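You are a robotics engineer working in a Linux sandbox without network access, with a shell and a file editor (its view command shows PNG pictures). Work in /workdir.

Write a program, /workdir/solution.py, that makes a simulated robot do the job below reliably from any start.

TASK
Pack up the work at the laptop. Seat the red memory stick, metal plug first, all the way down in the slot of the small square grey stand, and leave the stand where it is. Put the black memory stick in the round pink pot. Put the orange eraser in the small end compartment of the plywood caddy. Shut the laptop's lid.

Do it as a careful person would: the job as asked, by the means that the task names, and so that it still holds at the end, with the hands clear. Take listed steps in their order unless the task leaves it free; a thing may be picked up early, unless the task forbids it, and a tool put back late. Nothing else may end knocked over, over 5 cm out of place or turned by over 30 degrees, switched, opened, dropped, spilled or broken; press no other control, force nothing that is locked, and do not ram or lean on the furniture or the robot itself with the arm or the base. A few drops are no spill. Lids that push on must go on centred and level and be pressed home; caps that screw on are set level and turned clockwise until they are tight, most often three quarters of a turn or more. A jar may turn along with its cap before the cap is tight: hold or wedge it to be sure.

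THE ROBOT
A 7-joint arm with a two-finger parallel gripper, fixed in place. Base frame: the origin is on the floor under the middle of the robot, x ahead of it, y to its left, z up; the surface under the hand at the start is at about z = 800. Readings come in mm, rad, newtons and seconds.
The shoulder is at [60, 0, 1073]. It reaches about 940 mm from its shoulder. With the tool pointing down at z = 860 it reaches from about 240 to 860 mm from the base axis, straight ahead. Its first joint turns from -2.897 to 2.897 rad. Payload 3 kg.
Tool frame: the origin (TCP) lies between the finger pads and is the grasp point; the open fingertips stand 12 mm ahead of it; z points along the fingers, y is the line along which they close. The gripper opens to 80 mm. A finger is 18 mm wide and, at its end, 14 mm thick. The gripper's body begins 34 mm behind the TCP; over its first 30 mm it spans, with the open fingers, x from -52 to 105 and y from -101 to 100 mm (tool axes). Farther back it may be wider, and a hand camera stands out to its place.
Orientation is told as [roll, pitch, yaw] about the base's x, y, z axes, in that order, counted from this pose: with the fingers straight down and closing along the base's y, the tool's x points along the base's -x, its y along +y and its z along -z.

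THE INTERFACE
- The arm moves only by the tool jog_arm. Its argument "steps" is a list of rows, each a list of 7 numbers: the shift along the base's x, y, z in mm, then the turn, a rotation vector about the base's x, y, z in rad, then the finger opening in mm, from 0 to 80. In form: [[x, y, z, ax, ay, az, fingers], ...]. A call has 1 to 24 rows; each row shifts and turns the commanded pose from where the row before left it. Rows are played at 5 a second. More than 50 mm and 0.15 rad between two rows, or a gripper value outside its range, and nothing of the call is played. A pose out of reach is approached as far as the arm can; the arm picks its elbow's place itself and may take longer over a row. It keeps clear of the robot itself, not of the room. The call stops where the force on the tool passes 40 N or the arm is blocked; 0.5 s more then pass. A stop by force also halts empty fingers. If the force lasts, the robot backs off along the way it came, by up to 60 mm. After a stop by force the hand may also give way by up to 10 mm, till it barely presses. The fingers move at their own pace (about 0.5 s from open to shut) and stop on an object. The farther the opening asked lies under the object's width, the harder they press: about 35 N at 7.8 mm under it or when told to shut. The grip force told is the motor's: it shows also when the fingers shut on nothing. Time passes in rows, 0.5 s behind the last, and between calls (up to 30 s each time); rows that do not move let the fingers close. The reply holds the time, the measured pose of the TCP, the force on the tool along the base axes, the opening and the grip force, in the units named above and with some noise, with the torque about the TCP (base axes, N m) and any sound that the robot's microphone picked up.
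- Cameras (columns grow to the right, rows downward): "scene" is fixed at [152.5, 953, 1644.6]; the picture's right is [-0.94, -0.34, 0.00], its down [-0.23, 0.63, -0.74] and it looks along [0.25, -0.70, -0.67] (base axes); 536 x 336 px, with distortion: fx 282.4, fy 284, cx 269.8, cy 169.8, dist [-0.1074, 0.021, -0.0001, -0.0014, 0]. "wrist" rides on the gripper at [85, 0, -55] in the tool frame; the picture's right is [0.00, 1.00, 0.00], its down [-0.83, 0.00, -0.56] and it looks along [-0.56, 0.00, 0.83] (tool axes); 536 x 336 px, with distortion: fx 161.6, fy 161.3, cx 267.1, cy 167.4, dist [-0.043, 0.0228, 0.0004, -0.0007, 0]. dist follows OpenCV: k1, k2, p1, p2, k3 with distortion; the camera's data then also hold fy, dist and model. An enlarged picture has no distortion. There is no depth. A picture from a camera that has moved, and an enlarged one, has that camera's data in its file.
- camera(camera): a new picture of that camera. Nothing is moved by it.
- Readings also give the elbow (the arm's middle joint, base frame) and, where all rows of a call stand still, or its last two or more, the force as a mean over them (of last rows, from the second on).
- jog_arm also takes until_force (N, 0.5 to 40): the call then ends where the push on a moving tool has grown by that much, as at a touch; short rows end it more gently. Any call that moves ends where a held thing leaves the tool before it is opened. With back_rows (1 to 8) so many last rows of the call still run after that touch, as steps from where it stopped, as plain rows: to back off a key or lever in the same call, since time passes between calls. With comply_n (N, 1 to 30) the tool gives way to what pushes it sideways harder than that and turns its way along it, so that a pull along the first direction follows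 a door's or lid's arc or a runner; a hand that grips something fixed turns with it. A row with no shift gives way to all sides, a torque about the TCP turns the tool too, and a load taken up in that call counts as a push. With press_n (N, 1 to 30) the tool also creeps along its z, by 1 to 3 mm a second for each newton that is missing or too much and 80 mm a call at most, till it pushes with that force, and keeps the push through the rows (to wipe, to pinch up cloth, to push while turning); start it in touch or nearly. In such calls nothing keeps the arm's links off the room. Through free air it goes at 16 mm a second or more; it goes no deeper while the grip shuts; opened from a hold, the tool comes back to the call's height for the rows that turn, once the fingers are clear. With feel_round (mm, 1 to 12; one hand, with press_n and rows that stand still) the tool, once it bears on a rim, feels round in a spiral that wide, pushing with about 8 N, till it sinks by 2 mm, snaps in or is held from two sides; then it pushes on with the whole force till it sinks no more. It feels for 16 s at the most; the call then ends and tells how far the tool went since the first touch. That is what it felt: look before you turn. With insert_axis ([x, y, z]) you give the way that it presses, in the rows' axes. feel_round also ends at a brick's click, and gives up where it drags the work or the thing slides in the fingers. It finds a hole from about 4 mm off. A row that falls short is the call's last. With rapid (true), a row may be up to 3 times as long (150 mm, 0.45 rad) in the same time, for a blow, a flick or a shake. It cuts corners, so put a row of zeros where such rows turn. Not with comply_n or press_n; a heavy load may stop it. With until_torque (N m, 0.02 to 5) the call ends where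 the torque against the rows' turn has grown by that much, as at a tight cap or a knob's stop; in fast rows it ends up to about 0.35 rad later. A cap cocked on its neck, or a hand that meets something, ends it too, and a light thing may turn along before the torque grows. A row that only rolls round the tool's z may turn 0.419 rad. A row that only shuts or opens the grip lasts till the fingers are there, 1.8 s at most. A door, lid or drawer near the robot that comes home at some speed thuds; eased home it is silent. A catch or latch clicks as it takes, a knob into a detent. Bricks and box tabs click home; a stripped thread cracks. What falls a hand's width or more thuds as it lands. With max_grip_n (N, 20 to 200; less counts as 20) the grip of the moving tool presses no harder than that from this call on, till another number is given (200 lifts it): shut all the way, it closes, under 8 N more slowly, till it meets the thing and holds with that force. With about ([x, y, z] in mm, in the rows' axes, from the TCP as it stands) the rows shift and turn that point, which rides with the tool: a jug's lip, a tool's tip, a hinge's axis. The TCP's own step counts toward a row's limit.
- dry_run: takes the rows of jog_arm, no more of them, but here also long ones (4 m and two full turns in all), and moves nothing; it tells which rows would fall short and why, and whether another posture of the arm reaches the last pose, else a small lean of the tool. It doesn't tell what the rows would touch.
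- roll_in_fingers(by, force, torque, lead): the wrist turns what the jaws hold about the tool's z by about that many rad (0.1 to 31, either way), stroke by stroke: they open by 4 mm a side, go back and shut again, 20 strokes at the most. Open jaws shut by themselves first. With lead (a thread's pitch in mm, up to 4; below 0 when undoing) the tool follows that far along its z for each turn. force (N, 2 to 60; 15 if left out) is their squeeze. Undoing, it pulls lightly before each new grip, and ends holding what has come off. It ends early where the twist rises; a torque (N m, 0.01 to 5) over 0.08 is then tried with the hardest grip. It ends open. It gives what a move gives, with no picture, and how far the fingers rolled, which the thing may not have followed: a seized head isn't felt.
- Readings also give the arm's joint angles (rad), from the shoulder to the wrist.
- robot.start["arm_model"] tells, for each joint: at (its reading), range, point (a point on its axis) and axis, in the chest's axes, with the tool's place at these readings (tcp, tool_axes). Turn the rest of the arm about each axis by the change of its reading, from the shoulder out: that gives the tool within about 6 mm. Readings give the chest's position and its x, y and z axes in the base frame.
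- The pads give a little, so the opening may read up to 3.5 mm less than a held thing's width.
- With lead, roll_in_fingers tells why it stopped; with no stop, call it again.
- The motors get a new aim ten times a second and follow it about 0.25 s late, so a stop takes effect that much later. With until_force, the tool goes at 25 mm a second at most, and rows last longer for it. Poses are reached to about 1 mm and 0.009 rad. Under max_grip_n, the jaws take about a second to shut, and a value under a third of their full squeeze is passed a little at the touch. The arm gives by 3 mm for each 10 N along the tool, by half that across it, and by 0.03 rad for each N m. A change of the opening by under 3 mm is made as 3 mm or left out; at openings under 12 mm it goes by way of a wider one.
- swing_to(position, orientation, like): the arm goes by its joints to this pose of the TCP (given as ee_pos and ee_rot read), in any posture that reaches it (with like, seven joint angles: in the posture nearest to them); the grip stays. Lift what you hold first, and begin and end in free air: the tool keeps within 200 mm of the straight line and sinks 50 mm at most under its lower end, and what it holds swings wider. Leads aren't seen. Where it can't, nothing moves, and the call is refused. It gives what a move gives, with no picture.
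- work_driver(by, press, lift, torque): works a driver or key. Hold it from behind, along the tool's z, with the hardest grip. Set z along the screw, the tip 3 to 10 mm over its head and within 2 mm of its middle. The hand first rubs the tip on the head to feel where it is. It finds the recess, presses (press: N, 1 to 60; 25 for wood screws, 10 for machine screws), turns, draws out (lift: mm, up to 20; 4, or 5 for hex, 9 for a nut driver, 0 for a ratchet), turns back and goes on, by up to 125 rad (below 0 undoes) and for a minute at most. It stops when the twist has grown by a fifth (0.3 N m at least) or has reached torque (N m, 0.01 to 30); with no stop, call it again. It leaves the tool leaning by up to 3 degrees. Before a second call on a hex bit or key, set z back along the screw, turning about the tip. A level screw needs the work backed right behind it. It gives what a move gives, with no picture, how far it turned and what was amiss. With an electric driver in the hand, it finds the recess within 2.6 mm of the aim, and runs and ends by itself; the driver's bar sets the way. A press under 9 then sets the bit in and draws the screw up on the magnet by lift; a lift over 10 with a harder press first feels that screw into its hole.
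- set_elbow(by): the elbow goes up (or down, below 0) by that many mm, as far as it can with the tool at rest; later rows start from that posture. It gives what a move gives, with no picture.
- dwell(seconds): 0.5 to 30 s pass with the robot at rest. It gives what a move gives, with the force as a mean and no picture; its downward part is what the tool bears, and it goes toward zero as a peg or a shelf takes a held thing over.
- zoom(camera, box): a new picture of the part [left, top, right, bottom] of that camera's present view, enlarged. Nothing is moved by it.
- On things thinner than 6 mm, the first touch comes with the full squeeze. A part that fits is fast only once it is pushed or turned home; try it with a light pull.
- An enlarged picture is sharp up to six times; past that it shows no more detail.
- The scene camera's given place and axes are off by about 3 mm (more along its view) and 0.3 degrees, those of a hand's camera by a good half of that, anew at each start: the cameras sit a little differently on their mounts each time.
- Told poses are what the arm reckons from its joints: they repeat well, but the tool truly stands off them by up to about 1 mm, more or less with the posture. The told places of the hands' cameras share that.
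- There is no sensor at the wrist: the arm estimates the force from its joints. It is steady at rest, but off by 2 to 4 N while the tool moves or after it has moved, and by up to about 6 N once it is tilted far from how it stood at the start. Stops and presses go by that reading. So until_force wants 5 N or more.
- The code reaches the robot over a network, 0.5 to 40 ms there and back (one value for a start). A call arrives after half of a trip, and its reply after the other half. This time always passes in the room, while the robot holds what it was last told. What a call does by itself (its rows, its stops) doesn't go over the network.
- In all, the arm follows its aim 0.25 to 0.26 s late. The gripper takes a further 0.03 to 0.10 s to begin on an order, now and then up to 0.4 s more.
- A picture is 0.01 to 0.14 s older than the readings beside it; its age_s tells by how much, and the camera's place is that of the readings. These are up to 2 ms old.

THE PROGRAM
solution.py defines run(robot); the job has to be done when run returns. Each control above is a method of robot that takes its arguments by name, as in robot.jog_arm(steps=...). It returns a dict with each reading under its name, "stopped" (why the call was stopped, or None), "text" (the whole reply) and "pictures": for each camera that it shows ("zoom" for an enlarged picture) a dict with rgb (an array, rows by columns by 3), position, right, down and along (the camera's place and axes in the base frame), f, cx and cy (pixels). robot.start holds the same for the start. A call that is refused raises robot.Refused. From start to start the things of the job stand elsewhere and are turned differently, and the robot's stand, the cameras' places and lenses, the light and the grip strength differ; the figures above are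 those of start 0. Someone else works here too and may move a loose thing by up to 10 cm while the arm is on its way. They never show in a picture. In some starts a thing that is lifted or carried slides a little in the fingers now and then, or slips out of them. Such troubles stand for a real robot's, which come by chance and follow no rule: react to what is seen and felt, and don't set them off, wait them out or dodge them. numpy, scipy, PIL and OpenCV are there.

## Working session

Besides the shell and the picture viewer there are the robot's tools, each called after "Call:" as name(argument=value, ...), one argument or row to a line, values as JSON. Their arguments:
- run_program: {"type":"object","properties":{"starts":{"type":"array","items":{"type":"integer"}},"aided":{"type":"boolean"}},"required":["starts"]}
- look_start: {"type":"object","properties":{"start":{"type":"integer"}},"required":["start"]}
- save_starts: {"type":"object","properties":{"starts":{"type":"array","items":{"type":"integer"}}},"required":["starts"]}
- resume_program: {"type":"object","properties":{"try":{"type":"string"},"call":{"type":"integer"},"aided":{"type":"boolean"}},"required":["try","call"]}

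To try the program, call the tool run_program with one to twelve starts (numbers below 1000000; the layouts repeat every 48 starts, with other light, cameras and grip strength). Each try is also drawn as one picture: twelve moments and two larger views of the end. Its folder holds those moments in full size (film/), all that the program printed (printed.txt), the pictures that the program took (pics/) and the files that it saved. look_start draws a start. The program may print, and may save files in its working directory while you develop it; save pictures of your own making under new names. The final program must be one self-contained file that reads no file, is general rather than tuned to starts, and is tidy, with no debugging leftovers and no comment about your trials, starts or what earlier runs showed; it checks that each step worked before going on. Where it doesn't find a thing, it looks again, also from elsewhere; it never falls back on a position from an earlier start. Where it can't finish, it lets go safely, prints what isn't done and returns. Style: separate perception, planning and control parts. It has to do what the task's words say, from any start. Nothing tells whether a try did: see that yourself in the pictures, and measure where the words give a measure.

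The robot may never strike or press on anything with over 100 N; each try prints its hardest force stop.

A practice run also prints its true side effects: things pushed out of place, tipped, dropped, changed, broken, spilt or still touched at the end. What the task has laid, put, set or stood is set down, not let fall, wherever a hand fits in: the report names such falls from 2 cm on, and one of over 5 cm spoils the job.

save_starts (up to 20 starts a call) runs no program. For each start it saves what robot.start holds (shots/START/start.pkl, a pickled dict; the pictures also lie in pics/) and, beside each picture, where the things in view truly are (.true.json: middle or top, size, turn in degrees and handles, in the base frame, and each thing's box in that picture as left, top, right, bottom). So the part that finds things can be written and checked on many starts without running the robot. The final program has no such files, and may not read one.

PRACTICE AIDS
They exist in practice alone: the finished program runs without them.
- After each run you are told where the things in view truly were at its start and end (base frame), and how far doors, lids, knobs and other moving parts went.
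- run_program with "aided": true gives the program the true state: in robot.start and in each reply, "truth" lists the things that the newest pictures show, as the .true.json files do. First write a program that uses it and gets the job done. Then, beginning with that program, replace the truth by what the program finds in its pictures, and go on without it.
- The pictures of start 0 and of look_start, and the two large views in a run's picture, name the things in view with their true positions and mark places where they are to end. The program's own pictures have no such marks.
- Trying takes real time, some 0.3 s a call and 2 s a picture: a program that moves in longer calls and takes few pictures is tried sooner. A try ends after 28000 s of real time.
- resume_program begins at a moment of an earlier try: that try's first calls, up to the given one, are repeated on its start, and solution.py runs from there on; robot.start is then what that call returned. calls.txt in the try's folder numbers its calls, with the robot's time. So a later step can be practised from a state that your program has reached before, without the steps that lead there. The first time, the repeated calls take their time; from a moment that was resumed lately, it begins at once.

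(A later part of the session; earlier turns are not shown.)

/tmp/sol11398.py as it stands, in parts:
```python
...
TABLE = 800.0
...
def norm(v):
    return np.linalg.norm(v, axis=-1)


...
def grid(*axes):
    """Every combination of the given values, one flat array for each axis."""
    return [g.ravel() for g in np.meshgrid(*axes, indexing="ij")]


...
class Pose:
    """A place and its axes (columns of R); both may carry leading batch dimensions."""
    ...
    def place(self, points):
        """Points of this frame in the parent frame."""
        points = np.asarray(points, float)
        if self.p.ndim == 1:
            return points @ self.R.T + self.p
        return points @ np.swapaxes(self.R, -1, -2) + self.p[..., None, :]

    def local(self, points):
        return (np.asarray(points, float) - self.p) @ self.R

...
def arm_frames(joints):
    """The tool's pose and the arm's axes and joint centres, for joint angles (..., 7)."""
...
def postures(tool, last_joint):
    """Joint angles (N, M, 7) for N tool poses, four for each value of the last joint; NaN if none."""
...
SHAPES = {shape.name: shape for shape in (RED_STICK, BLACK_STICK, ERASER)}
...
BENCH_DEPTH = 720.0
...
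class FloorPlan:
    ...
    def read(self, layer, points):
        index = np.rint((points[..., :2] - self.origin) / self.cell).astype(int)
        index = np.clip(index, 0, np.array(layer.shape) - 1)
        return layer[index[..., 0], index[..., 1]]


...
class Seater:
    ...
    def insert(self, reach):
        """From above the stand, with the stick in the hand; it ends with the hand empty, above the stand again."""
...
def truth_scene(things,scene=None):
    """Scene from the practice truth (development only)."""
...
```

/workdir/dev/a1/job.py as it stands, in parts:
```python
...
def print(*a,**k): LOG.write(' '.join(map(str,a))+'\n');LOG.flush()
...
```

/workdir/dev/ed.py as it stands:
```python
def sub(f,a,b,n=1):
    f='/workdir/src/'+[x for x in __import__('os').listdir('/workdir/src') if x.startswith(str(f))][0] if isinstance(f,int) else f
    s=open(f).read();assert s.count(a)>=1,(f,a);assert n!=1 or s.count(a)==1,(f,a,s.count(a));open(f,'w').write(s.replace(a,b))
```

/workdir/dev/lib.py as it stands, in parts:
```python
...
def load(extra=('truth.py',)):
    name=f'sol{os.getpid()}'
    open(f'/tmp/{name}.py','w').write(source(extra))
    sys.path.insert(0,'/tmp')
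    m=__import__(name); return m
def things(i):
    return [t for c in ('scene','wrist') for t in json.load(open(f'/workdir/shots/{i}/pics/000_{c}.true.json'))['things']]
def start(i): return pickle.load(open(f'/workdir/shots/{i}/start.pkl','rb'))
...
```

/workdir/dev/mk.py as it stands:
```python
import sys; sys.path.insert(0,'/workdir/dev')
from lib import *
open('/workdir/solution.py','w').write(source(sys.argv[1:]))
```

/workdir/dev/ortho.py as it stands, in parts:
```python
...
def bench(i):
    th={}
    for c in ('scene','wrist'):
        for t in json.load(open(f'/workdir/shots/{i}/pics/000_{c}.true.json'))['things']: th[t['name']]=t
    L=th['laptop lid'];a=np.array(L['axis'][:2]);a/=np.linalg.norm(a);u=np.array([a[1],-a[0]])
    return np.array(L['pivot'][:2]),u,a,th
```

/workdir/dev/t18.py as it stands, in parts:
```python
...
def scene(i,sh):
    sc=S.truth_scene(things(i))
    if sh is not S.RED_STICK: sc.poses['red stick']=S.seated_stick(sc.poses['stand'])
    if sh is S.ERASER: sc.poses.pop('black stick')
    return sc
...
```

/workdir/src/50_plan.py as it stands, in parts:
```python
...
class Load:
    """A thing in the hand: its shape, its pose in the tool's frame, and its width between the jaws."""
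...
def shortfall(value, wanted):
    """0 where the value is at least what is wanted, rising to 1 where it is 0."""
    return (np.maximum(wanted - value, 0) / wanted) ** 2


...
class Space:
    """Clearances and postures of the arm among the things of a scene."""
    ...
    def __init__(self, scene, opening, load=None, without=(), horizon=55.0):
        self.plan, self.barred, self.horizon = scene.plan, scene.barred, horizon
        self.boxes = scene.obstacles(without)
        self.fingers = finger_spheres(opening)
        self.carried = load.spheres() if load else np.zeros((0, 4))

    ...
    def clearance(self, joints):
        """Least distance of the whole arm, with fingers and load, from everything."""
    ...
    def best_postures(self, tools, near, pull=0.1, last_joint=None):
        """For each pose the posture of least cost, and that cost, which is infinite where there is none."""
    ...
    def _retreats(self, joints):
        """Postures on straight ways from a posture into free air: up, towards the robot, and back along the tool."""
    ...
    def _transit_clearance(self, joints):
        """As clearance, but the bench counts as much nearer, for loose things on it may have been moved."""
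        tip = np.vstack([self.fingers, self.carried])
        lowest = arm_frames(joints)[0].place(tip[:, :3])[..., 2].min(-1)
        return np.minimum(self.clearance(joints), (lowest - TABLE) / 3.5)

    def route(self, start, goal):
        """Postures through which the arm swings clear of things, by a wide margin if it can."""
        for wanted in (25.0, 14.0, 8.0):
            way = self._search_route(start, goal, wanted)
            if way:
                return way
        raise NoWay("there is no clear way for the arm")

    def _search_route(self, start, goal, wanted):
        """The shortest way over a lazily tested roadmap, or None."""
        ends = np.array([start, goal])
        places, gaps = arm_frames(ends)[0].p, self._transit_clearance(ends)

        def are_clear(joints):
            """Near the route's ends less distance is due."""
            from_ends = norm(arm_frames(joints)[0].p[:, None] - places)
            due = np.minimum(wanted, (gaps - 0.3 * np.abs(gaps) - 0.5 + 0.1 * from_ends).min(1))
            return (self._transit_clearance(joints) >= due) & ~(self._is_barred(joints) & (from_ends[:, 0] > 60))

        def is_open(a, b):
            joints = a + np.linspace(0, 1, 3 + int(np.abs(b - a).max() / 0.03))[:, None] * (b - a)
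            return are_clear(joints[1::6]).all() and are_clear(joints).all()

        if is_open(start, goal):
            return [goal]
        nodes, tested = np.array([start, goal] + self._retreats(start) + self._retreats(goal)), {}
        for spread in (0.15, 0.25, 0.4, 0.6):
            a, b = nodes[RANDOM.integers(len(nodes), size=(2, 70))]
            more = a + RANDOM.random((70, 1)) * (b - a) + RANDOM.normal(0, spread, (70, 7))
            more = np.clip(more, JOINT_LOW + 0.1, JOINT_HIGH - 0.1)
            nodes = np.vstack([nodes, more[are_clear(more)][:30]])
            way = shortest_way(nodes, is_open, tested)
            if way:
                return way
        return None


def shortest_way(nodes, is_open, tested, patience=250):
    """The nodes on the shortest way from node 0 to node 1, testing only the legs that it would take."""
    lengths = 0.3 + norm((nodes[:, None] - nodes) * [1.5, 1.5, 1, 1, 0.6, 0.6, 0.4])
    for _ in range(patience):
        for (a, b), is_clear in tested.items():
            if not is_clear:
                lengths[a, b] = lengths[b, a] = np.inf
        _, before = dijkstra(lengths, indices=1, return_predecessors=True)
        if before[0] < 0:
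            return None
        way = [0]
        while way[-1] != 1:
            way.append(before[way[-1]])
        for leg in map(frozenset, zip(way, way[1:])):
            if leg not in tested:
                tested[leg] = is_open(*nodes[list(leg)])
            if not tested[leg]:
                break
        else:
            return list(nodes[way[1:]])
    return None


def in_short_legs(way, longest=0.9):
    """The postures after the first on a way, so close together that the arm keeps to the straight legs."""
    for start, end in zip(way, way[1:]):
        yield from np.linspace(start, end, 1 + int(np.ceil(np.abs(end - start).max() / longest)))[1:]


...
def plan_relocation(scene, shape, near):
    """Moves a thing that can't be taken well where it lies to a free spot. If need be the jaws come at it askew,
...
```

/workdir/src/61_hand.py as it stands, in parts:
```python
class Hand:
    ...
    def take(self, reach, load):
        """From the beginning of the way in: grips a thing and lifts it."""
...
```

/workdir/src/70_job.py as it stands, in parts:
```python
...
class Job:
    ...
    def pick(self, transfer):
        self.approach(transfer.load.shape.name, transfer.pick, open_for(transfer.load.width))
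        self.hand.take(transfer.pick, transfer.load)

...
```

Call:
run_program(
  starts=[110,113,120,121,122,123,124,125,126,127,128,129],
  aided=true,
)

```text
start 110: the program ran to its end; ended at 268 s after 173 calls; force stops 0; side effects: none; picture: runs/047_start110/film.png
truly, at the start (base frame, mm): red memory stick middle [346.0, 210.0, 804.0], turned -90.0 degrees; memory stick stand middle [391.0, 315.0, 808.0], turned 95.0 degrees; memory stick middle [326.0, 330.0, 804.0], turned -90.0 degrees; printed pot middle [298.0, 622.0, 822.0], turned -62.0 degrees; eraser middle [741.0, 36.0, 806.0], turned 178.0 degrees; plywood caddy middle [873.0, 200.0, 833.0], turned -90.0 degrees; laptop lid middle [581.0, -186.0, 919.0], turned to 100.0 degrees (shut 0.0, open 125.0)
truly, at the end (base frame, mm): red memory stick middle [392.0, 317.0, 830.0], turned -85.0 degrees; memory stick stand middle [392.0, 317.0, 808.0], turned 95.0 degrees; printed pot middle [298.0, 622.0, 822.0], turned -62.0 degrees; eraser middle [845.0, 86.0, 824.0], turned -111.0 degrees; plywood caddy middle [873.0, 200.0, 833.0], turned -90.0 degrees; laptop lid middle [454.0, -186.0, 813.0], turned to -0.0 degrees (shut 0.0, open 125.0); laptop middle [454.0, -186.0, 805.0], turned -90.0 degrees
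truly, parts that move: laptop lid turns from 0 (shut) to 125 (open) degrees: 100 at the start, -0 to 100 on the way, -0 at the end; pliers handle turns from 0 (shut) to 28 (open) degrees: 0 at the start, 0 to 0 on the way, 0 at the end
done

start 113: the program ran to its end; ended at 338 s after 228 calls; force stops 0; side effects: eraser was let fall 3 cm into its place; picture: runs/047_start113/film.png
truly, at the start (base frame, mm): red memory stick middle [346.0, 210.0, 804.0], turned -90.0 degrees; memory stick stand middle [588.0, 88.0, 808.0], turned 90.0 degrees; memory stick middle [326.0, 330.0, 804.0], turned -90.0 degrees; printed pot middle [446.0, 522.0, 822.0], turned 78.0 degrees; eraser middle [766.0, 196.0, 806.0], turned 109.0 degrees; plywood caddy middle [873.0, 200.0, 833.0], turned -90.0 degrees; laptop lid middle [581.0, -186.0, 919.0], turned to 100.0 degrees (shut 0.0, open 125.0); laptop middle [454.0, -186.0, 805.0], turned -90.0 degrees
truly, at the end (base frame, mm): red memory stick middle [592.0, 93.0, 830.0], turned -89.0 degrees; memory stick stand middle [592.0, 93.0, 808.0], turned 91.0 degrees; printed pot middle [448.0, 522.0, 822.0], turned 79.0 degrees; eraser middle [863.0, 85.0, 810.0], turned 47.0 degrees; plywood caddy middle [873.0, 200.0, 833.0], turned -90.0 degrees; laptop lid middle [454.0, -186.0, 813.0], turned to -0.0 degrees (shut 0.0, open 125.0); laptop middle [454.0, -186.0, 805.0], turned -90.0 degrees
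truly, parts that move: laptop lid turns from 0 (shut) to 125 (open) degrees: 100 at the start, -0 to 100 on the way, -0 at the end; pliers handle turns from 0 (shut) to 28 (open) degrees: 0 at the start, 0 to 0 on the way, 0 at the end; spray cleaner trigger turns from 0 (shut) to 20 (open) degrees: -0 at the start, -0 to -0 on the way, -0 at the end
done

start 120: the program ran to its end; ended at 317 s after 200 calls; force stops 0; side effects: none; picture: runs/047_start120/film.png
truly, at the start (base frame, mm): red memory stick middle [237.0, 323.0, 804.0], turned -45.0 degrees; memory stick stand middle [407.0, 234.0, 808.0], turned 70.0 degrees; memory stick middle [138.0, 393.0, 804.0], turned -45.0 degrees; printed pot middle [32.0, 591.0, 822.0], turned 173.0 degrees; eraser middle [479.0, 333.0, 806.0], turned 123.0 degrees; plywood caddy middle [695.0, 568.0, 833.0], turned 125.0 degrees; laptop lid middle [684.0, 209.0, 919.0], turned to 100.0 degrees (shut 0.0, open 125.0)
truly, at the end (base frame, mm): red memory stick middle [409.0, 234.0, 830.0], turned -110.0 degrees; memory stick stand middle [409.0, 234.0, 808.0], turned 70.0 degrees; memory stick middle [22.0, 597.0, 828.0], turned -122.0 degrees; printed pot middle [31.0, 592.0, 822.0], turned 173.0 degrees; eraser middle [601.0, 644.0, 835.0], turned -69.0 degrees; plywood caddy middle [695.0, 568.0, 833.0], turned 125.0 degrees; laptop lid middle [594.0, 119.0, 813.0], turned to -0.0 degrees (shut 0.0, open 125.0); laptop middle [594.0, 119.0, 805.0], turned -45.0 degrees
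truly, parts that move: laptop lid turns from 0 (shut) to 125 (open) degrees: 100 at the start, -0 to 100 on the way, -0 at the end; pliers handle turns from 0 (shut) to 28 (open) degrees: 0 at the start, 0 to 0 on the way, 0 at the end; spray cleaner trigger turns from 0 (shut) to 20 (open) degrees: -0 at the start, -0 to -0 on the way, -0 at the end
done

start 121: the program ran to its end; ended at 276 s after 172 calls; force stops 0; side effects: none; picture: runs/047_start121/film.png
truly, at the start (base frame, mm): red memory stick middle [238.0, 322.0, 804.0], turned -45.0 degrees; memory stick stand middle [455.0, 281.0, 808.0], turned 25.0 degrees; memory stick middle [139.0, 393.0, 804.0], turned -45.0 degrees; printed pot middle [46.0, 408.0, 822.0], turned -136.0 degrees; eraser middle [339.0, 357.0, 806.0], turned 131.0 degrees; plywood caddy middle [643.0, 608.0, 833.0], turned 127.0 degrees; laptop lid middle [684.0, 209.0, 919.0], turned to 100.0 degrees (shut 0.0, open 125.0); laptop middle [595.0, 119.0, 805.0], turned -45.0 degrees
truly, at the end (base frame, mm): red memory stick middle [455.0, 279.0, 830.0], turned -155.0 degrees; memory stick stand middle [455.0, 279.0, 808.0], turned 25.0 degrees; printed pot middle [46.0, 407.0, 822.0], turned -135.0 degrees; eraser middle [583.0, 696.0, 810.0], turned 11.0 degrees; plywood caddy middle [644.0, 607.0, 833.0], turned 128.0 degrees; laptop lid middle [594.0, 119.0, 813.0], turned to -0.0 degrees (shut 0.0, open 125.0); laptop middle [594.0, 119.0, 805.0], turned -45.0 degrees
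truly, parts that move: laptop lid turns from 0 (shut) to 125 (open) degrees: 100 at the start, -0 to 100 on the way, -0 at the end; pliers handle turns from 0 (shut) to 28 (open) degrees: 0 at the start, 0 to 0 on the way, 0 at the end
done

start 122: the program ran to its end; ended at 441 s after 286 calls; force stops 0; side effects: none; picture: runs/047_start122/film.png
truly, at the start (base frame, mm): red memory stick middle [396.0, 260.0, 804.0], turned -90.0 degrees; memory stick stand middle [490.0, 81.0, 808.0], turned -172.0 degrees; memory stick middle [376.0, 380.0, 804.0], turned -90.0 degrees; printed pot middle [326.0, 649.0, 822.0], turned 11.0 degrees; eraser middle [716.0, 96.0, 806.0], turned 18.0 degrees; plywood caddy middle [891.0, 249.0, 833.0], turned -99.0 degrees; laptop lid middle [631.0, -137.0, 919.0], turned to 100.0 degrees (shut 0.0, open 125.0)
truly, at the end (base frame, mm): red memory stick middle [491.0, 80.0, 830.0], turned -173.0 degrees; memory stick stand middle [491.0, 80.0, 808.0], turned -173.0 degrees; memory stick middle [320.0, 656.0, 828.0], turned -136.0 degrees; printed pot middle [326.0, 650.0, 822.0], turned 11.0 degrees; eraser middle [857.0, 139.0, 810.0], turned 81.0 degrees; plywood caddy middle [891.0, 249.0, 833.0], turned -99.0 degrees; laptop lid middle [504.0, -137.0, 813.0], turned to -0.0 degrees (shut 0.0, open 125.0); laptop middle [504.0, -137.0, 805.0], turned -90.0 degrees
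truly, parts that move: laptop lid turns from 0 (shut) to 125 (open) degrees: 100 at the start, -0 to 100 on the way, -0 at the end; pliers handle turns from 0 (shut) to 28 (open) degrees: 0 at the start, 0 to 0 on the way, 0 at the end
done

start 123: the program ran to its end; ended at 261 s after 175 calls; force stops 0; side effects: none; picture: runs/047_start123/film.png
truly, at the start (base frame, mm): red memory stick middle [346.0, 410.0, 804.0], turned -90.0 degrees; memory stick stand middle [279.0, 225.0, 808.0], turned -122.0 degrees; memory stick middle [326.0, 530.0, 804.0], turned -90.0 degrees; printed pot middle [268.0, 660.0, 822.0], turned 93.0 degrees; eraser middle [673.0, 287.0, 806.0], turned -178.0 degrees; plywood caddy middle [811.0, 257.0, 833.0], turned -83.0 degrees; laptop lid middle [581.0, 13.0, 919.0], turned to 100.0 degrees (shut 0.0, open 125.0); laptop middle [454.0, 13.0, 805.0], turned -90.0 degrees
truly, at the end (base frame, mm): red memory stick middle [280.0, 225.0, 830.0], turned 58.0 degrees; memory stick stand middle [280.0, 225.0, 808.0], turned -122.0 degrees; memory stick middle [257.0, 658.0, 829.0], turned -93.0 degrees; printed pot middle [267.0, 660.0, 822.0], turned 93.0 degrees; eraser middle [810.0, 141.0, 810.0], turned 97.0 degrees; plywood caddy middle [811.0, 257.0, 833.0], turned -83.0 degrees; laptop lid middle [454.0, 13.0, 813.0], turned to -0.0 degrees (shut 0.0, open 125.0); laptop middle [454.0, 13.0, 805.0], turned -90.0 degrees
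truly, parts that move: laptop lid turns from 0 (shut) to 125 (open) degrees: 100 at the start, -0 to 100 on the way, -0 at the end; pliers handle turns from 0 (shut) to 28 (open) degrees: 0 at the start, 0 to 0 on the way, 0 at the end
done

start 124: the program ran to its end; ended at 260 s after 165 calls; force stops 0; side effects: none; picture: runs/047_start124/film.png
truly, at the start (base frame, mm): red memory stick middle [308.0, 181.0, 804.0], turned -45.0 degrees; memory stick stand middle [443.0, 82.0, 808.0], turned 51.0 degrees; memory stick middle [209.0, 252.0, 804.0], turned -45.0 degrees; printed pot middle [110.0, 478.0, 822.0], turned 57.0 degrees; eraser middle [581.0, 236.0, 806.0], turned 37.0 degrees; plywood caddy middle [688.0, 547.0, 833.0], turned -45.0 degrees; laptop lid middle [755.0, 67.0, 919.0], turned to 100.0 degrees (shut 0.0, open 125.0)
truly, at the end (base frame, mm): red memory stick middle [444.0, 83.0, 830.0], turned -129.0 degrees; memory stick stand middle [444.0, 82.0, 808.0], turned 52.0 degrees; memory stick middle [102.0, 477.0, 822.0], turned -66.0 degrees; printed pot middle [105.0, 476.0, 822.0], turned 55.0 degrees; eraser middle [758.0, 456.0, 823.0], turned 109.0 degrees; plywood caddy middle [688.0, 547.0, 833.0], turned -45.0 degrees; laptop lid middle [665.0, -23.0, 813.0], turned to -0.0 degrees (shut 0.0, open 125.0); laptop middle [665.0, -23.0, 805.0], turned -45.0 degrees
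truly, parts that move: laptop lid turns from 0 (shut) to 125 (open) degrees: 100 at the start, -0 to 100 on the way, -0 at the end; pliers handle turns from 0 (shut) to 28 (open) degrees: 0 at the start, 0 to 0 on the way, 0 at the end; spray cleaner trigger turns from 0 (shut) to 20 (open) degrees: -0 at the start, -0 to -0 on the way, -0 at the end
done

start 125: the program ran to its end; ended at 285 s after 188 calls; force stops 0; side effects: eraser was let fall 2 cm into its place; picture: runs/047_start125/film.png
truly, at the start (base frame, mm): red memory stick middle [238.0, 322.0, 804.0], turned -45.0 degrees; memory stick stand middle [336.0, 353.0, 808.0], turned 54.0 degrees; memory stick middle [139.0, 393.0, 804.0], turned -45.0 degrees; printed pot middle [32.0, 432.0, 822.0], turned 171.0 degrees; eraser middle [557.0, 443.0, 806.0], turned 44.0 degrees; plywood caddy middle [615.0, 626.0, 833.0], turned -30.0 degrees; laptop lid middle [684.0, 209.0, 919.0], turned to 100.0 degrees (shut 0.0, open 125.0); laptop middle [595.0, 119.0, 805.0], turned -45.0 degrees
truly, at the end (base frame, mm): red memory stick middle [338.0, 355.0, 830.0], turned -126.0 degrees; memory stick stand middle [337.0, 355.0, 808.0], turned 54.0 degrees; printed pot middle [33.0, 431.0, 822.0], turned 172.0 degrees; eraser middle [708.0, 558.0, 810.0], turned 110.0 degrees; plywood caddy middle [615.0, 626.0, 833.0], turned -30.0 degrees; laptop lid middle [594.0, 119.0, 813.0], turned to -0.0 degrees (shut 0.0, open 125.0); laptop middle [594.0, 119.0, 805.0], turned -45.0 degrees
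truly, parts that move: laptop lid turns from 0 (shut) to 125 (open) degrees: 100 at the start, -0 to 100 on the way, -0 at the end; pliers handle turns from 0 (shut) to 28 (open) degrees: 0 at the start, 0 to 0 on the way, 0 at the end
done

start 126: the program ran to its end; ended at 346 s after 221 calls; force stops 0; side effects: none; picture: runs/047_start126/film.png
truly, at the start (base frame, mm): red memory stick middle [396.0, -40.0, 804.0], turned -90.0 degrees; memory stick stand middle [318.0, -17.0, 808.0], turned 157.0 degrees; memory stick middle [376.0, 80.0, 804.0], turned -90.0 degrees; printed pot middle [488.0, 41.0, 822.0], turned -34.0 degrees; eraser middle [812.0, -218.0, 806.0], turned -104.0 degrees; plywood caddy middle [923.0, -50.0, 833.0], turned -90.0 degrees; laptop lid middle [631.0, -436.0, 919.0], turned to 100.0 degrees (shut 0.0, open 125.0)
truly, at the end (base frame, mm): red memory stick middle [318.0, -14.0, 830.0], turned 157.0 degrees; memory stick stand middle [318.0, -14.0, 808.0], turned 157.0 degrees; printed pot middle [486.0, 40.0, 822.0], turned -34.0 degrees; eraser middle [955.0, -159.0, 810.0], turned -153.0 degrees; plywood caddy middle [923.0, -50.0, 833.0], turned -90.0 degrees; laptop lid middle [504.0, -436.0, 813.0], turned to -0.0 degrees (shut 0.0, open 125.0); laptop middle [504.0, -436.0, 805.0], turned -90.0 degrees
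truly, parts that move: laptop lid turns from 0 (shut) to 125 (open) degrees: 100 at the start, -0 to 100 on the way, -0 at the end; pliers handle turns from 0 (shut) to 28 (open) degrees: 0 at the start, 0 to 0 on the way, 0 at the end
done

start 127: the program ran to its end; ended at 260 s after 168 calls; force stops 0; side effects: none; picture: runs/047_start127/film.png
truly, at the start (base frame, mm): red memory stick middle [396.0, -90.0, 804.0], turned -90.0 degrees; memory stick stand middle [323.0, -236.0, 808.0], turned 106.0 degrees; memory stick middle [376.0, 30.0, 804.0], turned -90.0 degrees; printed pot middle [401.0, -29.0, 822.0], turned 5.0 degrees; eraser middle [478.0, -263.0, 806.0], turned 159.0 degrees; plywood caddy middle [847.0, -209.0, 833.0], turned -93.0 degrees; laptop lid middle [631.0, -486.0, 919.0], turned to 100.0 degrees (shut 0.0, open 125.0); laptop middle [504.0, -486.0, 805.0], turned -90.0 degrees
truly, at the end (base frame, mm): red memory stick middle [325.0, -237.0, 830.0], turned -74.0 degrees; memory stick stand middle [324.0, -237.0, 808.0], turned 106.0 degrees; memory stick middle [395.0, -30.0, 822.0], turned -71.0 degrees; printed pot middle [398.0, -30.0, 822.0], turned 5.0 degrees; eraser middle [826.0, -322.0, 824.0], turned -113.0 degrees; plywood caddy middle [847.0, -209.0, 833.0], turned -93.0 degrees; laptop lid middle [504.0, -486.0, 813.0], turned to -0.0 degrees (shut 0.0, open 125.0); laptop middle [504.0, -486.0, 805.0], turned -90.0 degrees; small pliers middle [788.0, -247.0, 860.0], turned -93.0 degrees
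truly, parts that move: laptop lid turns from 0 (shut) to 125 (open) degrees: 100 at the start, -0 to 100 on the way, -0 at the end; pliers handle turns from 0 (shut) to 28 (open) degrees: 0 at the start, 0 to 0 on the way, 0 at the end; spray cleaner trigger turns from 0 (shut) to 20 (open) degrees: -0 at the start, -0 to -0 on the way, -0 at the end
done

start 128: the program ran to its end; ended at 248 s after 160 calls; force stops 0; side effects: eraser was let fall 3 cm into its place; picture: runs/047_start128/film.png
truly, at the start (base frame, mm): red memory stick middle [308.0, 252.0, 804.0], turned -45.0 degrees; memory stick stand middle [378.0, 195.0, 808.0], turned 61.0 degrees; memory stick middle [209.0, 323.0, 804.0], turned -45.0 degrees; printed pot middle [198.0, 523.0, 822.0], turned 3.0 degrees; eraser middle [548.0, 268.0, 806.0], turned -112.0 degrees; plywood caddy middle [688.0, 618.0, 833.0], turned -45.0 degrees; laptop lid middle [755.0, 138.0, 919.0], turned to 100.0 degrees (shut 0.0, open 125.0); full white filament spool middle [424.0, 806.0, 1273.0], turned -45.0 degrees
truly, at the end (base frame, mm): red memory stick middle [380.0, 196.0, 830.0], turned 60.0 degrees; memory stick stand middle [379.0, 196.0, 808.0], turned 61.0 degrees; printed pot middle [200.0, 523.0, 822.0], turned 3.0 degrees; eraser middle [772.0, 542.0, 810.0], turned -100.0 degrees; plywood caddy middle [688.0, 618.0, 833.0], turned -45.0 degrees; laptop lid middle [665.0, 48.0, 813.0], turned to -0.0 degrees (shut 0.0, open 125.0); laptop middle [665.0, 48.0, 805.0], turned -45.0 degrees
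truly, parts that move: laptop lid turns from 0 (shut) to 125 (open) degrees: 100 at the start, -0 to 100 on the way, -0 at the end; pliers handle turns from 0 (shut) to 28 (open) degrees: 0 at the start, 0 to 0 on the way, 0 at the end; spray cleaner trigger turns from 0 (shut) to 20 (open) degrees: -0 at the start, -0 to -0 on the way, -0 at the end
done

start 129: the program ran to its end; ended at 434 s after 342 calls; force stops 0; side effects: usb stick was dropped, not set down; picture: runs/047_start129/film.png
truly, at the start (base frame, mm): red memory stick middle [238.0, 322.0, 804.0], turned -45.0 degrees; memory stick stand middle [252.0, 199.0, 808.0], turned -174.0 degrees; memory stick middle [139.0, 393.0, 804.0], turned -45.0 degrees; printed pot middle [271.0, 400.0, 822.0], turned 27.0 degrees; eraser middle [526.0, 423.0, 806.0], turned -37.0 degrees; plywood caddy middle [617.0, 639.0, 833.0], turned 151.0 degrees; laptop lid middle [684.0, 209.0, 919.0], turned to 100.0 degrees (shut 0.0, open 125.0); laptop middle [595.0, 119.0, 805.0], turned -45.0 degrees; clean print sheet middle [384.0, 532.0, 801.0], turned -45.0 degrees
truly, at the end (base frame, mm): red memory stick middle [251.0, 202.0, 830.0], turned 6.0 degrees; memory stick stand middle [251.0, 202.0, 808.0], turned -174.0 degrees; memory stick middle [-67.0, 209.0, 50.0], turned -40.0 degrees; printed pot middle [271.0, 400.0, 822.0], turned 27.0 degrees; eraser middle [510.0, 682.0, 810.0], turned -29.0 degrees; plywood caddy middle [617.0, 639.0, 833.0], turned 151.0 degrees; laptop lid middle [595.0, 119.0, 813.0], turned to -0.0 degrees (shut 0.0, open 125.0); laptop middle [595.0, 119.0, 805.0], turned -45.0 degrees
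truly, parts that move: laptop lid turns from 0 (shut) to 125 (open) degrees: 100 at the start, -0 to 100 on the way, -0 at the end; pliers handle turns from 0 (shut) to 28 (open) degrees: 0 at the start, 0 to 0 on the way, 0 at the end
['the black stick is not in the pot: the black stick was not found']
```

```bash
cd /workdir && sed -n '/seat_red_stick DONE/,$p' runs/047_start129/log.txt | sed 's/; the commanded pose is now the measured one//' | cut -c1-250 | head -16; python3 dev/sum.py 047 7 | grep -A7 -E "start(122|126|113)"
```

```text
[143|103] seat_red_stick DONE
[145|105] v028_inspect_pot err [-0.1, -0.6, 0.0] 0.0
[149|108] v029_inspect_black err [0.1, 0.2, 0.0] -0.1
[149|108] plan_black_into_pot cost 1+5 gaps 46 14 mid z 41
[164|118] STOP swing_to the held thing left the tool [8.5, 0.4, -2.5] [1.08, 0.14, 0.11, 2.13, 0.26, 1.75, 0.59] [1.02, 0.31, 0.08, 1.98, 0.3, 1.85, 0.52] [0.84, 0.78, 0.05, 1.56, 0.41, 2.14, 0.33]
[164|118] heard thud
[164|118] put_black_stick NOWAY the black stick slipped out of the fingers 
[166|119] heard thud
[167|122] v032_inspect_pot err [-1.1, 0.1, 0.0] 0.0
[169|126] v034_inspect_pot err [-1.8, 0.2, 0.0] 0.0
[172|130] v036_inspect_pot err [-1.3, -0.0, 0.0] 0.0
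[173|132] v037_inspect_pot err [-1.3, -0.0, 0.0] 0.0
[175|134] v038_inspect_black NONE
[178|138] v040_inspect_black NONE
[179|140] v041_inspect_black NONE
[200|161] v050_inspect_black NONE
== 047_start113 tries 4 [338|228] END [] cpu 35.38
   [48|41] plan_red_upright NOWAY the hand has no room
   [48|41] plan_relocation cost 0+1 gaps 42 39 mid z 5
   [60|48] STOP jog_arm stopped in row 3: the held thing left the tool; the commanded pose is now the measured one [-0.6, 2.3, -2.5] [0.61, 0.09, 0.02, 2.86, -0.0, 0.2, 0.63
   [60|48] seat_red_stick NOWAY the red stick slipped out of the fingers 
   [61|50] plan_red_upright NOWAY the hand has no room
   [61|50] plan_relocation cost 0+1 gaps 42 39 mid z 5
   [97|73] STOP swing_to the held thing left the tool; the commanded pose is now the measured one [-0.2, 0.8, -1.8] [0.59, 0.15, -0.04, 2.5, 0.66, 0.71, -2.36] [0.59, 0.2, -
--
== 047_start122 tries 1 [441|286] END [] cpu 41.29
   [95|71] STOP swing_to the held thing left the tool; the commanded pose is now the measured one [-0.1, -1.6, 0.1] [0.78, -0.11, -0.42, 2.67, -0.02, 0.58, 0.31] [0.99, -0.0
   [95|71] seat_red_stick NOWAY the red stick slipped out of the fingers 
   [97|73] v024_inspect_red err [4.3, -0.8, 0.0] 179.7
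   [97|73] plan_red_upright NOWAY the hand has no room
   [97|73] plan_relocation cost 3+1 gaps 17 43 mid z 5
   [118|87] v026_inspect_red err [3.6, 0.9, 0.0] 179.8
   [155|110] v028_inspect_red err [0.3, -5.1, 0.0] 179.9
--
== 047_start126 tries 1 [346|221] END [] cpu 46.86
   [84|57] STOP swing_to the held thing left the tool; the commanded pose is now the measured one [-0.1, 0.7, -0.1] [2.11, 0.44, -1.94, 2.75, 1.58, 0.44, -1.62] [1.5, 0.26, 
   [84|57] seat_red_stick NOWAY the red stick slipped out of the fingers 
   [88|60] v021_inspect_red err [-1.1, -2.6, -2.0] -179.3
   [195|127] STOP swing_to the held thing left the tool; the commanded pose is now the measured one [1.4, -0.8, -0.1] [1.64, 0.95, -1.72, 2.58, 1.0, 2.02, -0.21] [0.78, 0.64
   [195|127] put_black_stick NOWAY the black stick slipped out of the fingers 
   [200|132] v033_inspect_black NONE
   [202|135] plan_black_into_pot NOWAY the hand has no room
```

View /workdir/runs/047_start129/film.png

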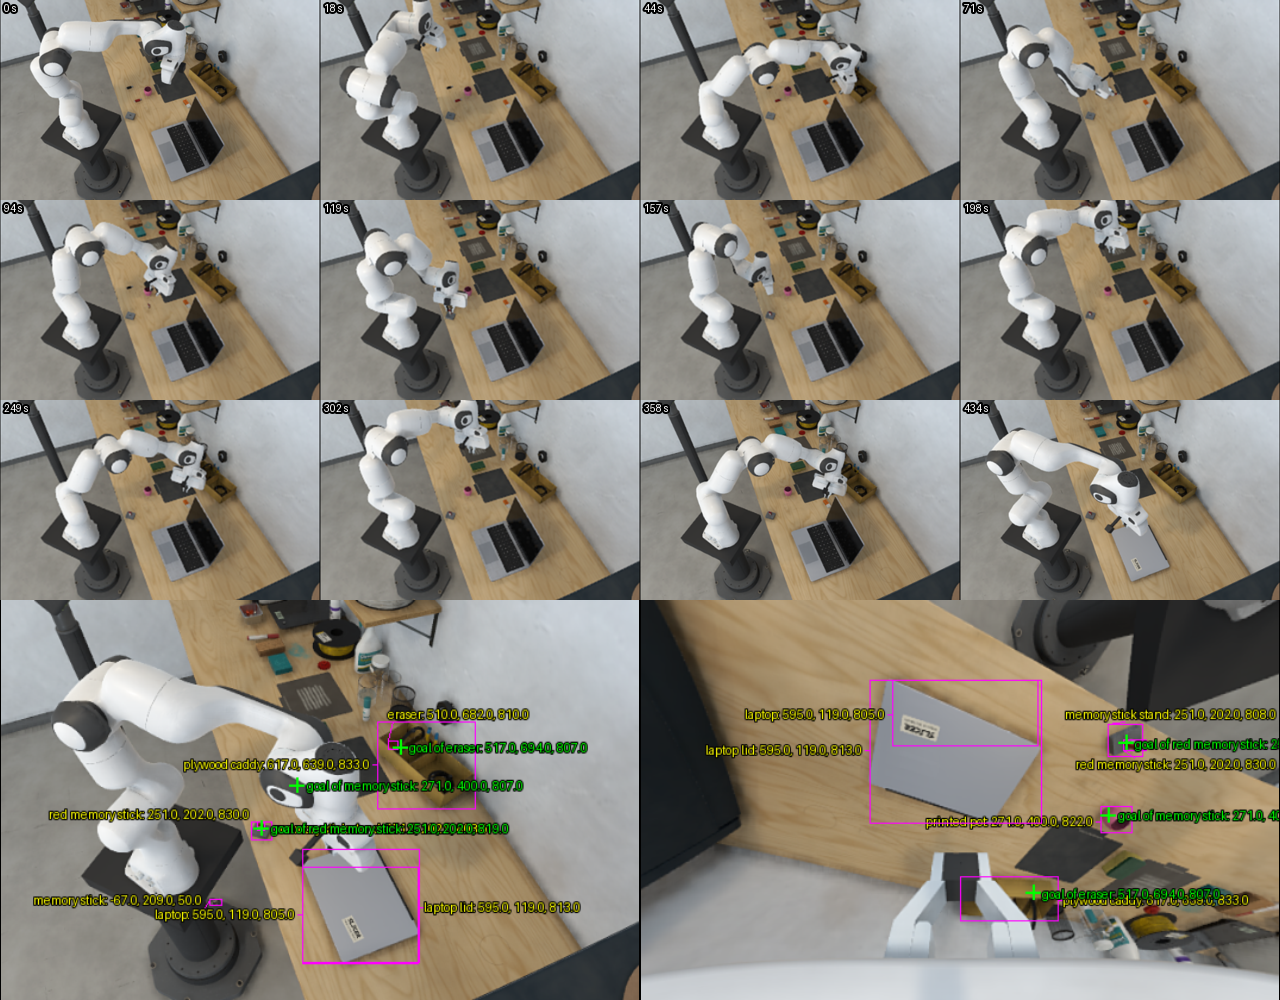

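```bash
cd /workdir && export OMP_NUM_THREADS=1 OPENBLAS_NUM_THREADS=1 && cat > dev/slips.py <<'EOF'
from lib import *; S=load(); import numpy as np,re,ast
rows=[]
for r in sorted(glob.glob('/workdir/runs/0[2345]*_start*')):
    if r.split('/')[-1][:3] not in sys.argv[1:]: continue
    L=open(r+'/log.txt').read().splitlines()
    for i,l in enumerate(L):
        if 'held thing left' not in l: continue
        ls=re.findall(r'\[[-0-9., ]+\]',l.split('] ',1)[1]);qs=[np.array(ast.literal_eval(x)) for x in ls if x.count(',')==6]
        q0,q1=qs[:2];t=S.arm_frames(q1)[0]
        m=[re.search(r'the (red stick|black stick|eraser) slipped',x) for x in L[i-1:i+4]];m=[x for x in m if x]
        if not m: continue
        name=m[0][1];tn={'red stick':'red memory stick','black stick':'memory stick'}.get(name,name)
        e=None
        for x in L[i+1:]:
            k=re.search(r'(v\d+_inspect_%s) err'%name.split()[0],x)
            if k: e=np.array(pickle.load(open(r+'/'+k[1]+'.pkl','rb'))['truth'][tn]['centre']);break
            if 'DONE' in x: break
        d=np.linalg.norm((e-t.p)[:2]) if e is not None else -1
        rows.append((t.p[2]-800,d,name,'swing' if 'swing_to' in l else 'jog',r.split('/')[-1],np.linalg.norm(t.p-S.arm_frames(q0)[0].p)))
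rows.sort()
for kind in('jog','swing'): print(kind,' '.join(f'{z:.0f}:{d:.0f}{n[0]}' for z,d,n,k,r,s in rows if k==kind))
print([(round(z),r) for z,d,n,k,r,s in rows if d<0 or z>140])
EOF
cd dev && python3 slips.py 029 031 032 033 038 039 041 047; cd .. && sed -n 112,119p runs/047_start129/calls.txt
```

```text
jog 20:14r 58:14e 58:29e 58:18e 59:17b 59:8r 60:17r 60:16e 61:2r 62:18r 63:31e 63:28e 86:33r 89:51r 95:66r 115:-1e
swing 58:6r 59:9r 59:22b 59:19r 60:16b 61:5r 62:25r 67:4r 67:99r 75:17r 75:25b 76:11b 77:26b 79:9e 79:73r 81:25e 83:16r 84:84r 84:58r 90:67r 92:48r 94:71b 95:76r 96:75e 96:12b 98:28b 99:24r 99:23r 100:6r 103:27r 103:34r 110:93r 123:49r 124:89e 126:31e 139:114e 139:44e 139:44e 141:78e 142:57b 143:77e 156:19e 160:84r 167:-1e 181:-1b 186:70r 201:49e 224:167e 238:129e
[(115, '047_start126'), (141, '041_start111'), (142, '038_start87'), (143, '038_start87'), (156, '038_start74'), (160, '031_start34'), (167, '032_start58'), (181, '047_start129'), (186, '031_start34'), (201, '047_start120'), (224, '039_start64'), (238, '041_start120')]
112 154.6 s zoom
113 156.9 s jog_arm
114 158.2 s jog_arm
115 159.3 s jog_arm
116 161.1 s swing_to
117 162.7 s swing_to
118 163.9 s swing_to
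119 165.6 s swing_to
```

```bash
cd /workdir && export OMP_NUM_THREADS=1 OPENBLAS_NUM_THREADS=1 && cat > dev/t22.py <<'EOF'
# carrying routes: heights and distance from the bench's front edge
from lib import *; S=load(); import numpy as np,time,os
def cases(i):
    sc=S.truth_scene(things(i));q=np.array(start(i)['joint angles']);out=[]
    def add(t):
        sh=t.load.shape;del sc.poses[sh.name]
        out.append((sh.name,{n:(p.p,p.R) for n,p in sc.poses.items()},(t.load.in_tool.p,t.load.in_tool.R,t.load.width),t.pick.joints,t.place.joints))
        sc.poses[sh.name]=t.place.tool@t.load.in_tool
    for sh,plans in((S.RED_STICK,(S.plan_red_upright,S.plan_red_into_stand)),(S.BLACK_STICK,(S.plan_black_into_pot,)),(S.ERASER,(S.plan_eraser_into_caddy,))):
        for plan in plans:
            try:
                try: t=plan(sc,q)
                except S.NoWay: add(S.plan_relocation(sc,sh,q));t=plan(sc,q)
                add(t);q=t.place.joints
            except S.NoWay: pass
        if sh is not S.RED_STICK: sc.poses.pop(sh.name)
    return out
if not os.path.exists('/tmp/carry.pkl'): pickle.dump({i:cases(i) for i in range(40)},open('/tmp/carry.pkl','wb'))
R={}
for i,cs in pickle.load(open('/tmp/carry.pkl','rb')).items():
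    sc=S.truth_scene(things(i))
    for n,poses,(p,Rm,w),a,b in cs:
        sc.poses={k:S.Pose(*v) for k,v in poses.items()};t0=time.time()
        sp=S.Space(sc,w,S.Load(S.SHAPES[n],S.Pose(p,Rm),w))
        try: way=[a]+sp.route(a,b)
        except S.NoWay: print('none',i,n);continue
        dt=time.time()-t0;legs=len(list(S.in_short_legs(way)))
        Q=np.vstack([np.linspace(u,v,3+int(np.abs(u-v).max()/0.03)) for u,v in zip(way,way[1:])]);P=S.arm_frames(Q)[0].p
        R.setdefault(n,[]).append((P[:,2].mean()-800,P[:,2].max()-800,(P[:,2]>940).mean()*100,sc.poses['bench'].local(P)[:,0].min()+720,legs,len(Q)*0.03,dt,sp.clearance(Q[len(Q)//4:-len(Q)//4]).min()))
np.set_printoptions(suppress=True,precision=1,linewidth=200)
print('mean z, max z, %>140, inland, legs, rad, cpu, gap')
for n,v in R.items(): v=np.array(v);print(n,len(v),'mean',v.mean(0),'max',v.max(0),'min',v.min(0))
EOF
cd dev && time python3 t22.py
```

```text
none 39 eraser
mean z, max z, %>140, inland, legs, rad, cpu, gap
red stick 97 mean [ 96.6 121.1   7.2 111.8   3.2   2.1   0.1  37.9] max [287.2 657.2  75.  181.8   7.    5.3   1.5  55. ] min [  58.7   59.4    0.  -116.4    1.     0.3    0.    13.4]
black stick 49 mean [118.3 177.8  28.   81.5   3.1   2.1   0.1  35.1] max [259.5 558.1  77.5 118.3   6.    3.9   1.7  55. ] min [57.7 59.5  0.  27.3  1.   0.5  0.  14. ]
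eraser 48 mean [160.9 240.   56.1 296.8   3.5   2.1   0.3  35.6] max [301.6 522.8  90.5 560.9   7.    5.    1.2  55. ] min [ 90.2 120.8   0.  161.9   2.    1.2   0.1  12.1]
real	5m41.912s
user	5m37.765s
sys	0m3.342s
```

```bash
cd /workdir && export OMP_NUM_THREADS=1 OPENBLAS_NUM_THREADS=1 && cp src/50_plan.py /tmp/50_before_carry.py && python3 - <<'EOF'
import sys; sys.path.insert(0,'dev')
from ed import *
sub(50,'''        self.plan, self.barred, self.horizon = scene.plan, scene.barred, horizon
''','''        self.plan, self.barred, self.horizon = scene.plan, scene.barred, horizon
        self.bench, self.load = scene.poses.get("bench"), load
''')
sub(50,'''        return np.minimum(self.clearance(joints), (lowest - TABLE) / 3.5)
''','''        return np.minimum(self.clearance(joints), (lowest - TABLE) / (2.2 if self.load else 3.5))

    def _low_postures(self, start, goal):
        """Postures between two others that hold the load low over the bench, on the straight line and beside it."""
        share, height, inland = grid(np.linspace(0.1, 0.9, 7), [60, 85, 120], [0, 60, 130])
        joints = start + share[:, None] * (goal - start)
        (first, last), R = arm_frames([start, goal])[0].p, arm_frames(joints)[0].R
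        places = first + share[:, None] * (last - first) + inland[:, None] * self.bench.R[:, 0]
        places[:, 2] = TABLE + height - (np.vstack([self.fingers, self.carried])[:, :3] @ R[:, 2].T).min(0)
        found, costs = self.best_postures(Pose(places, R), joints, 3.0, joints[:, 6:] + np.linspace(-0.6, 0.6, 25))
        return found[np.isfinite(costs)]

    def _leg_costs(self, nodes):
        """The cost of each leg between these postures. With a load it grows with the harm that a slip would do:
        with the height, and towards the bench's front edge."""
        legs = nodes[:, None] - nodes
        lengths = 0.3 + norm(legs * [1.5, 1.5, 1, 1, 0.6, 0.6, 0.4])
        if not self.load:
            return lengths
        places = arm_frames(nodes + np.array([0.15, 0.5, 0.85])[:, None, None, None] * legs)[0].p
        inland, _, height = np.moveaxis(self.bench.local(places), -1, 0)
        return lengths * (1 + (height / 70) ** 2 + 5 * shortfall(inland + BENCH_DEPTH, 150)).mean(0)
''')
sub(50,'''        """The shortest way over a lazily tested roadmap, or None."""''','''        """The cheapest way over a lazily tested roadmap, or None."""''')
sub(50,'''        if is_open(start, goal):
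            return [goal]
        nodes, tested = np.array([start, goal] + self._retreats(start) + self._retreats(goal)), {}
''','''        if not self.load and is_open(start, goal):
            return [goal]
        nodes, tested = np.array([start, goal] + self._retreats(start) + self._retreats(goal)), {}
        low = self._low_postures(start, goal) if self.load else []
        if len(low):
            nodes = np.vstack([nodes, low[are_clear(low)]])
''')
sub(50,'''            way = shortest_way(nodes, is_open, tested)
''','''            way = cheapest_way(nodes, self._leg_costs(nodes), is_open, tested)
''')
sub(50,'''def shortest_way(nodes, is_open, tested, patience=250):
    """The nodes on the shortest way from node 0 to node 1, testing only the legs that it would take."""
    lengths = 0.3 + norm((nodes[:, None] - nodes) * [1.5, 1.5, 1, 1, 0.6, 0.6, 0.4])
''','''def cheapest_way(nodes, costs, is_open, tested, patience=250):
    """The nodes on the cheapest way from node 0 to node 1, testing only the legs that it would take."""
''')
sub(50,'''                lengths[a, b] = lengths[b, a] = np.inf
        _, before = dijkstra(lengths, indices=1, return_predecessors=True)
''','''                costs[a, b] = costs[b, a] = np.inf
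        _, before = dijkstra(costs, indices=1, return_predecessors=True)
''')
EOF
cd dev && time python3 t22.py
```

```text
mean z, max z, %>140, inland, legs, rad, cpu, gap
red stick 97 mean [ 81.9  89.5   0.  115.3   2.8   2.    0.1  36.3] max [102.  129.2   0.  181.8   6.    5.3   0.5  52.1] min [58.7 59.4  0.  27.   1.   0.3  0.1 14.5]
black stick 49 mean [ 86.5 111.1   0.   82.2   3.1   2.1   0.4  35.8] max [100.1 128.3   0.  118.3   5.    3.4   2.4  55. ] min [57.  59.5  0.  33.   1.   0.5  0.1 18.5]
eraser 49 mean [110.1 148.7  21.9 289.8   4.    2.3   1.3  29.3] max [150.5 226.3  69.2 560.9   7.    5.3  10.1  55. ] min [ 67.6  75.1   0.  118.3   2.    1.2   0.1  10.4]
real	1m31.766s
user	1m31.282s
sys	0m0.456s
```

```bash
cd /workdir && python3 dev/mk.py truth.py dbg.py
```

```text
(no output)
```

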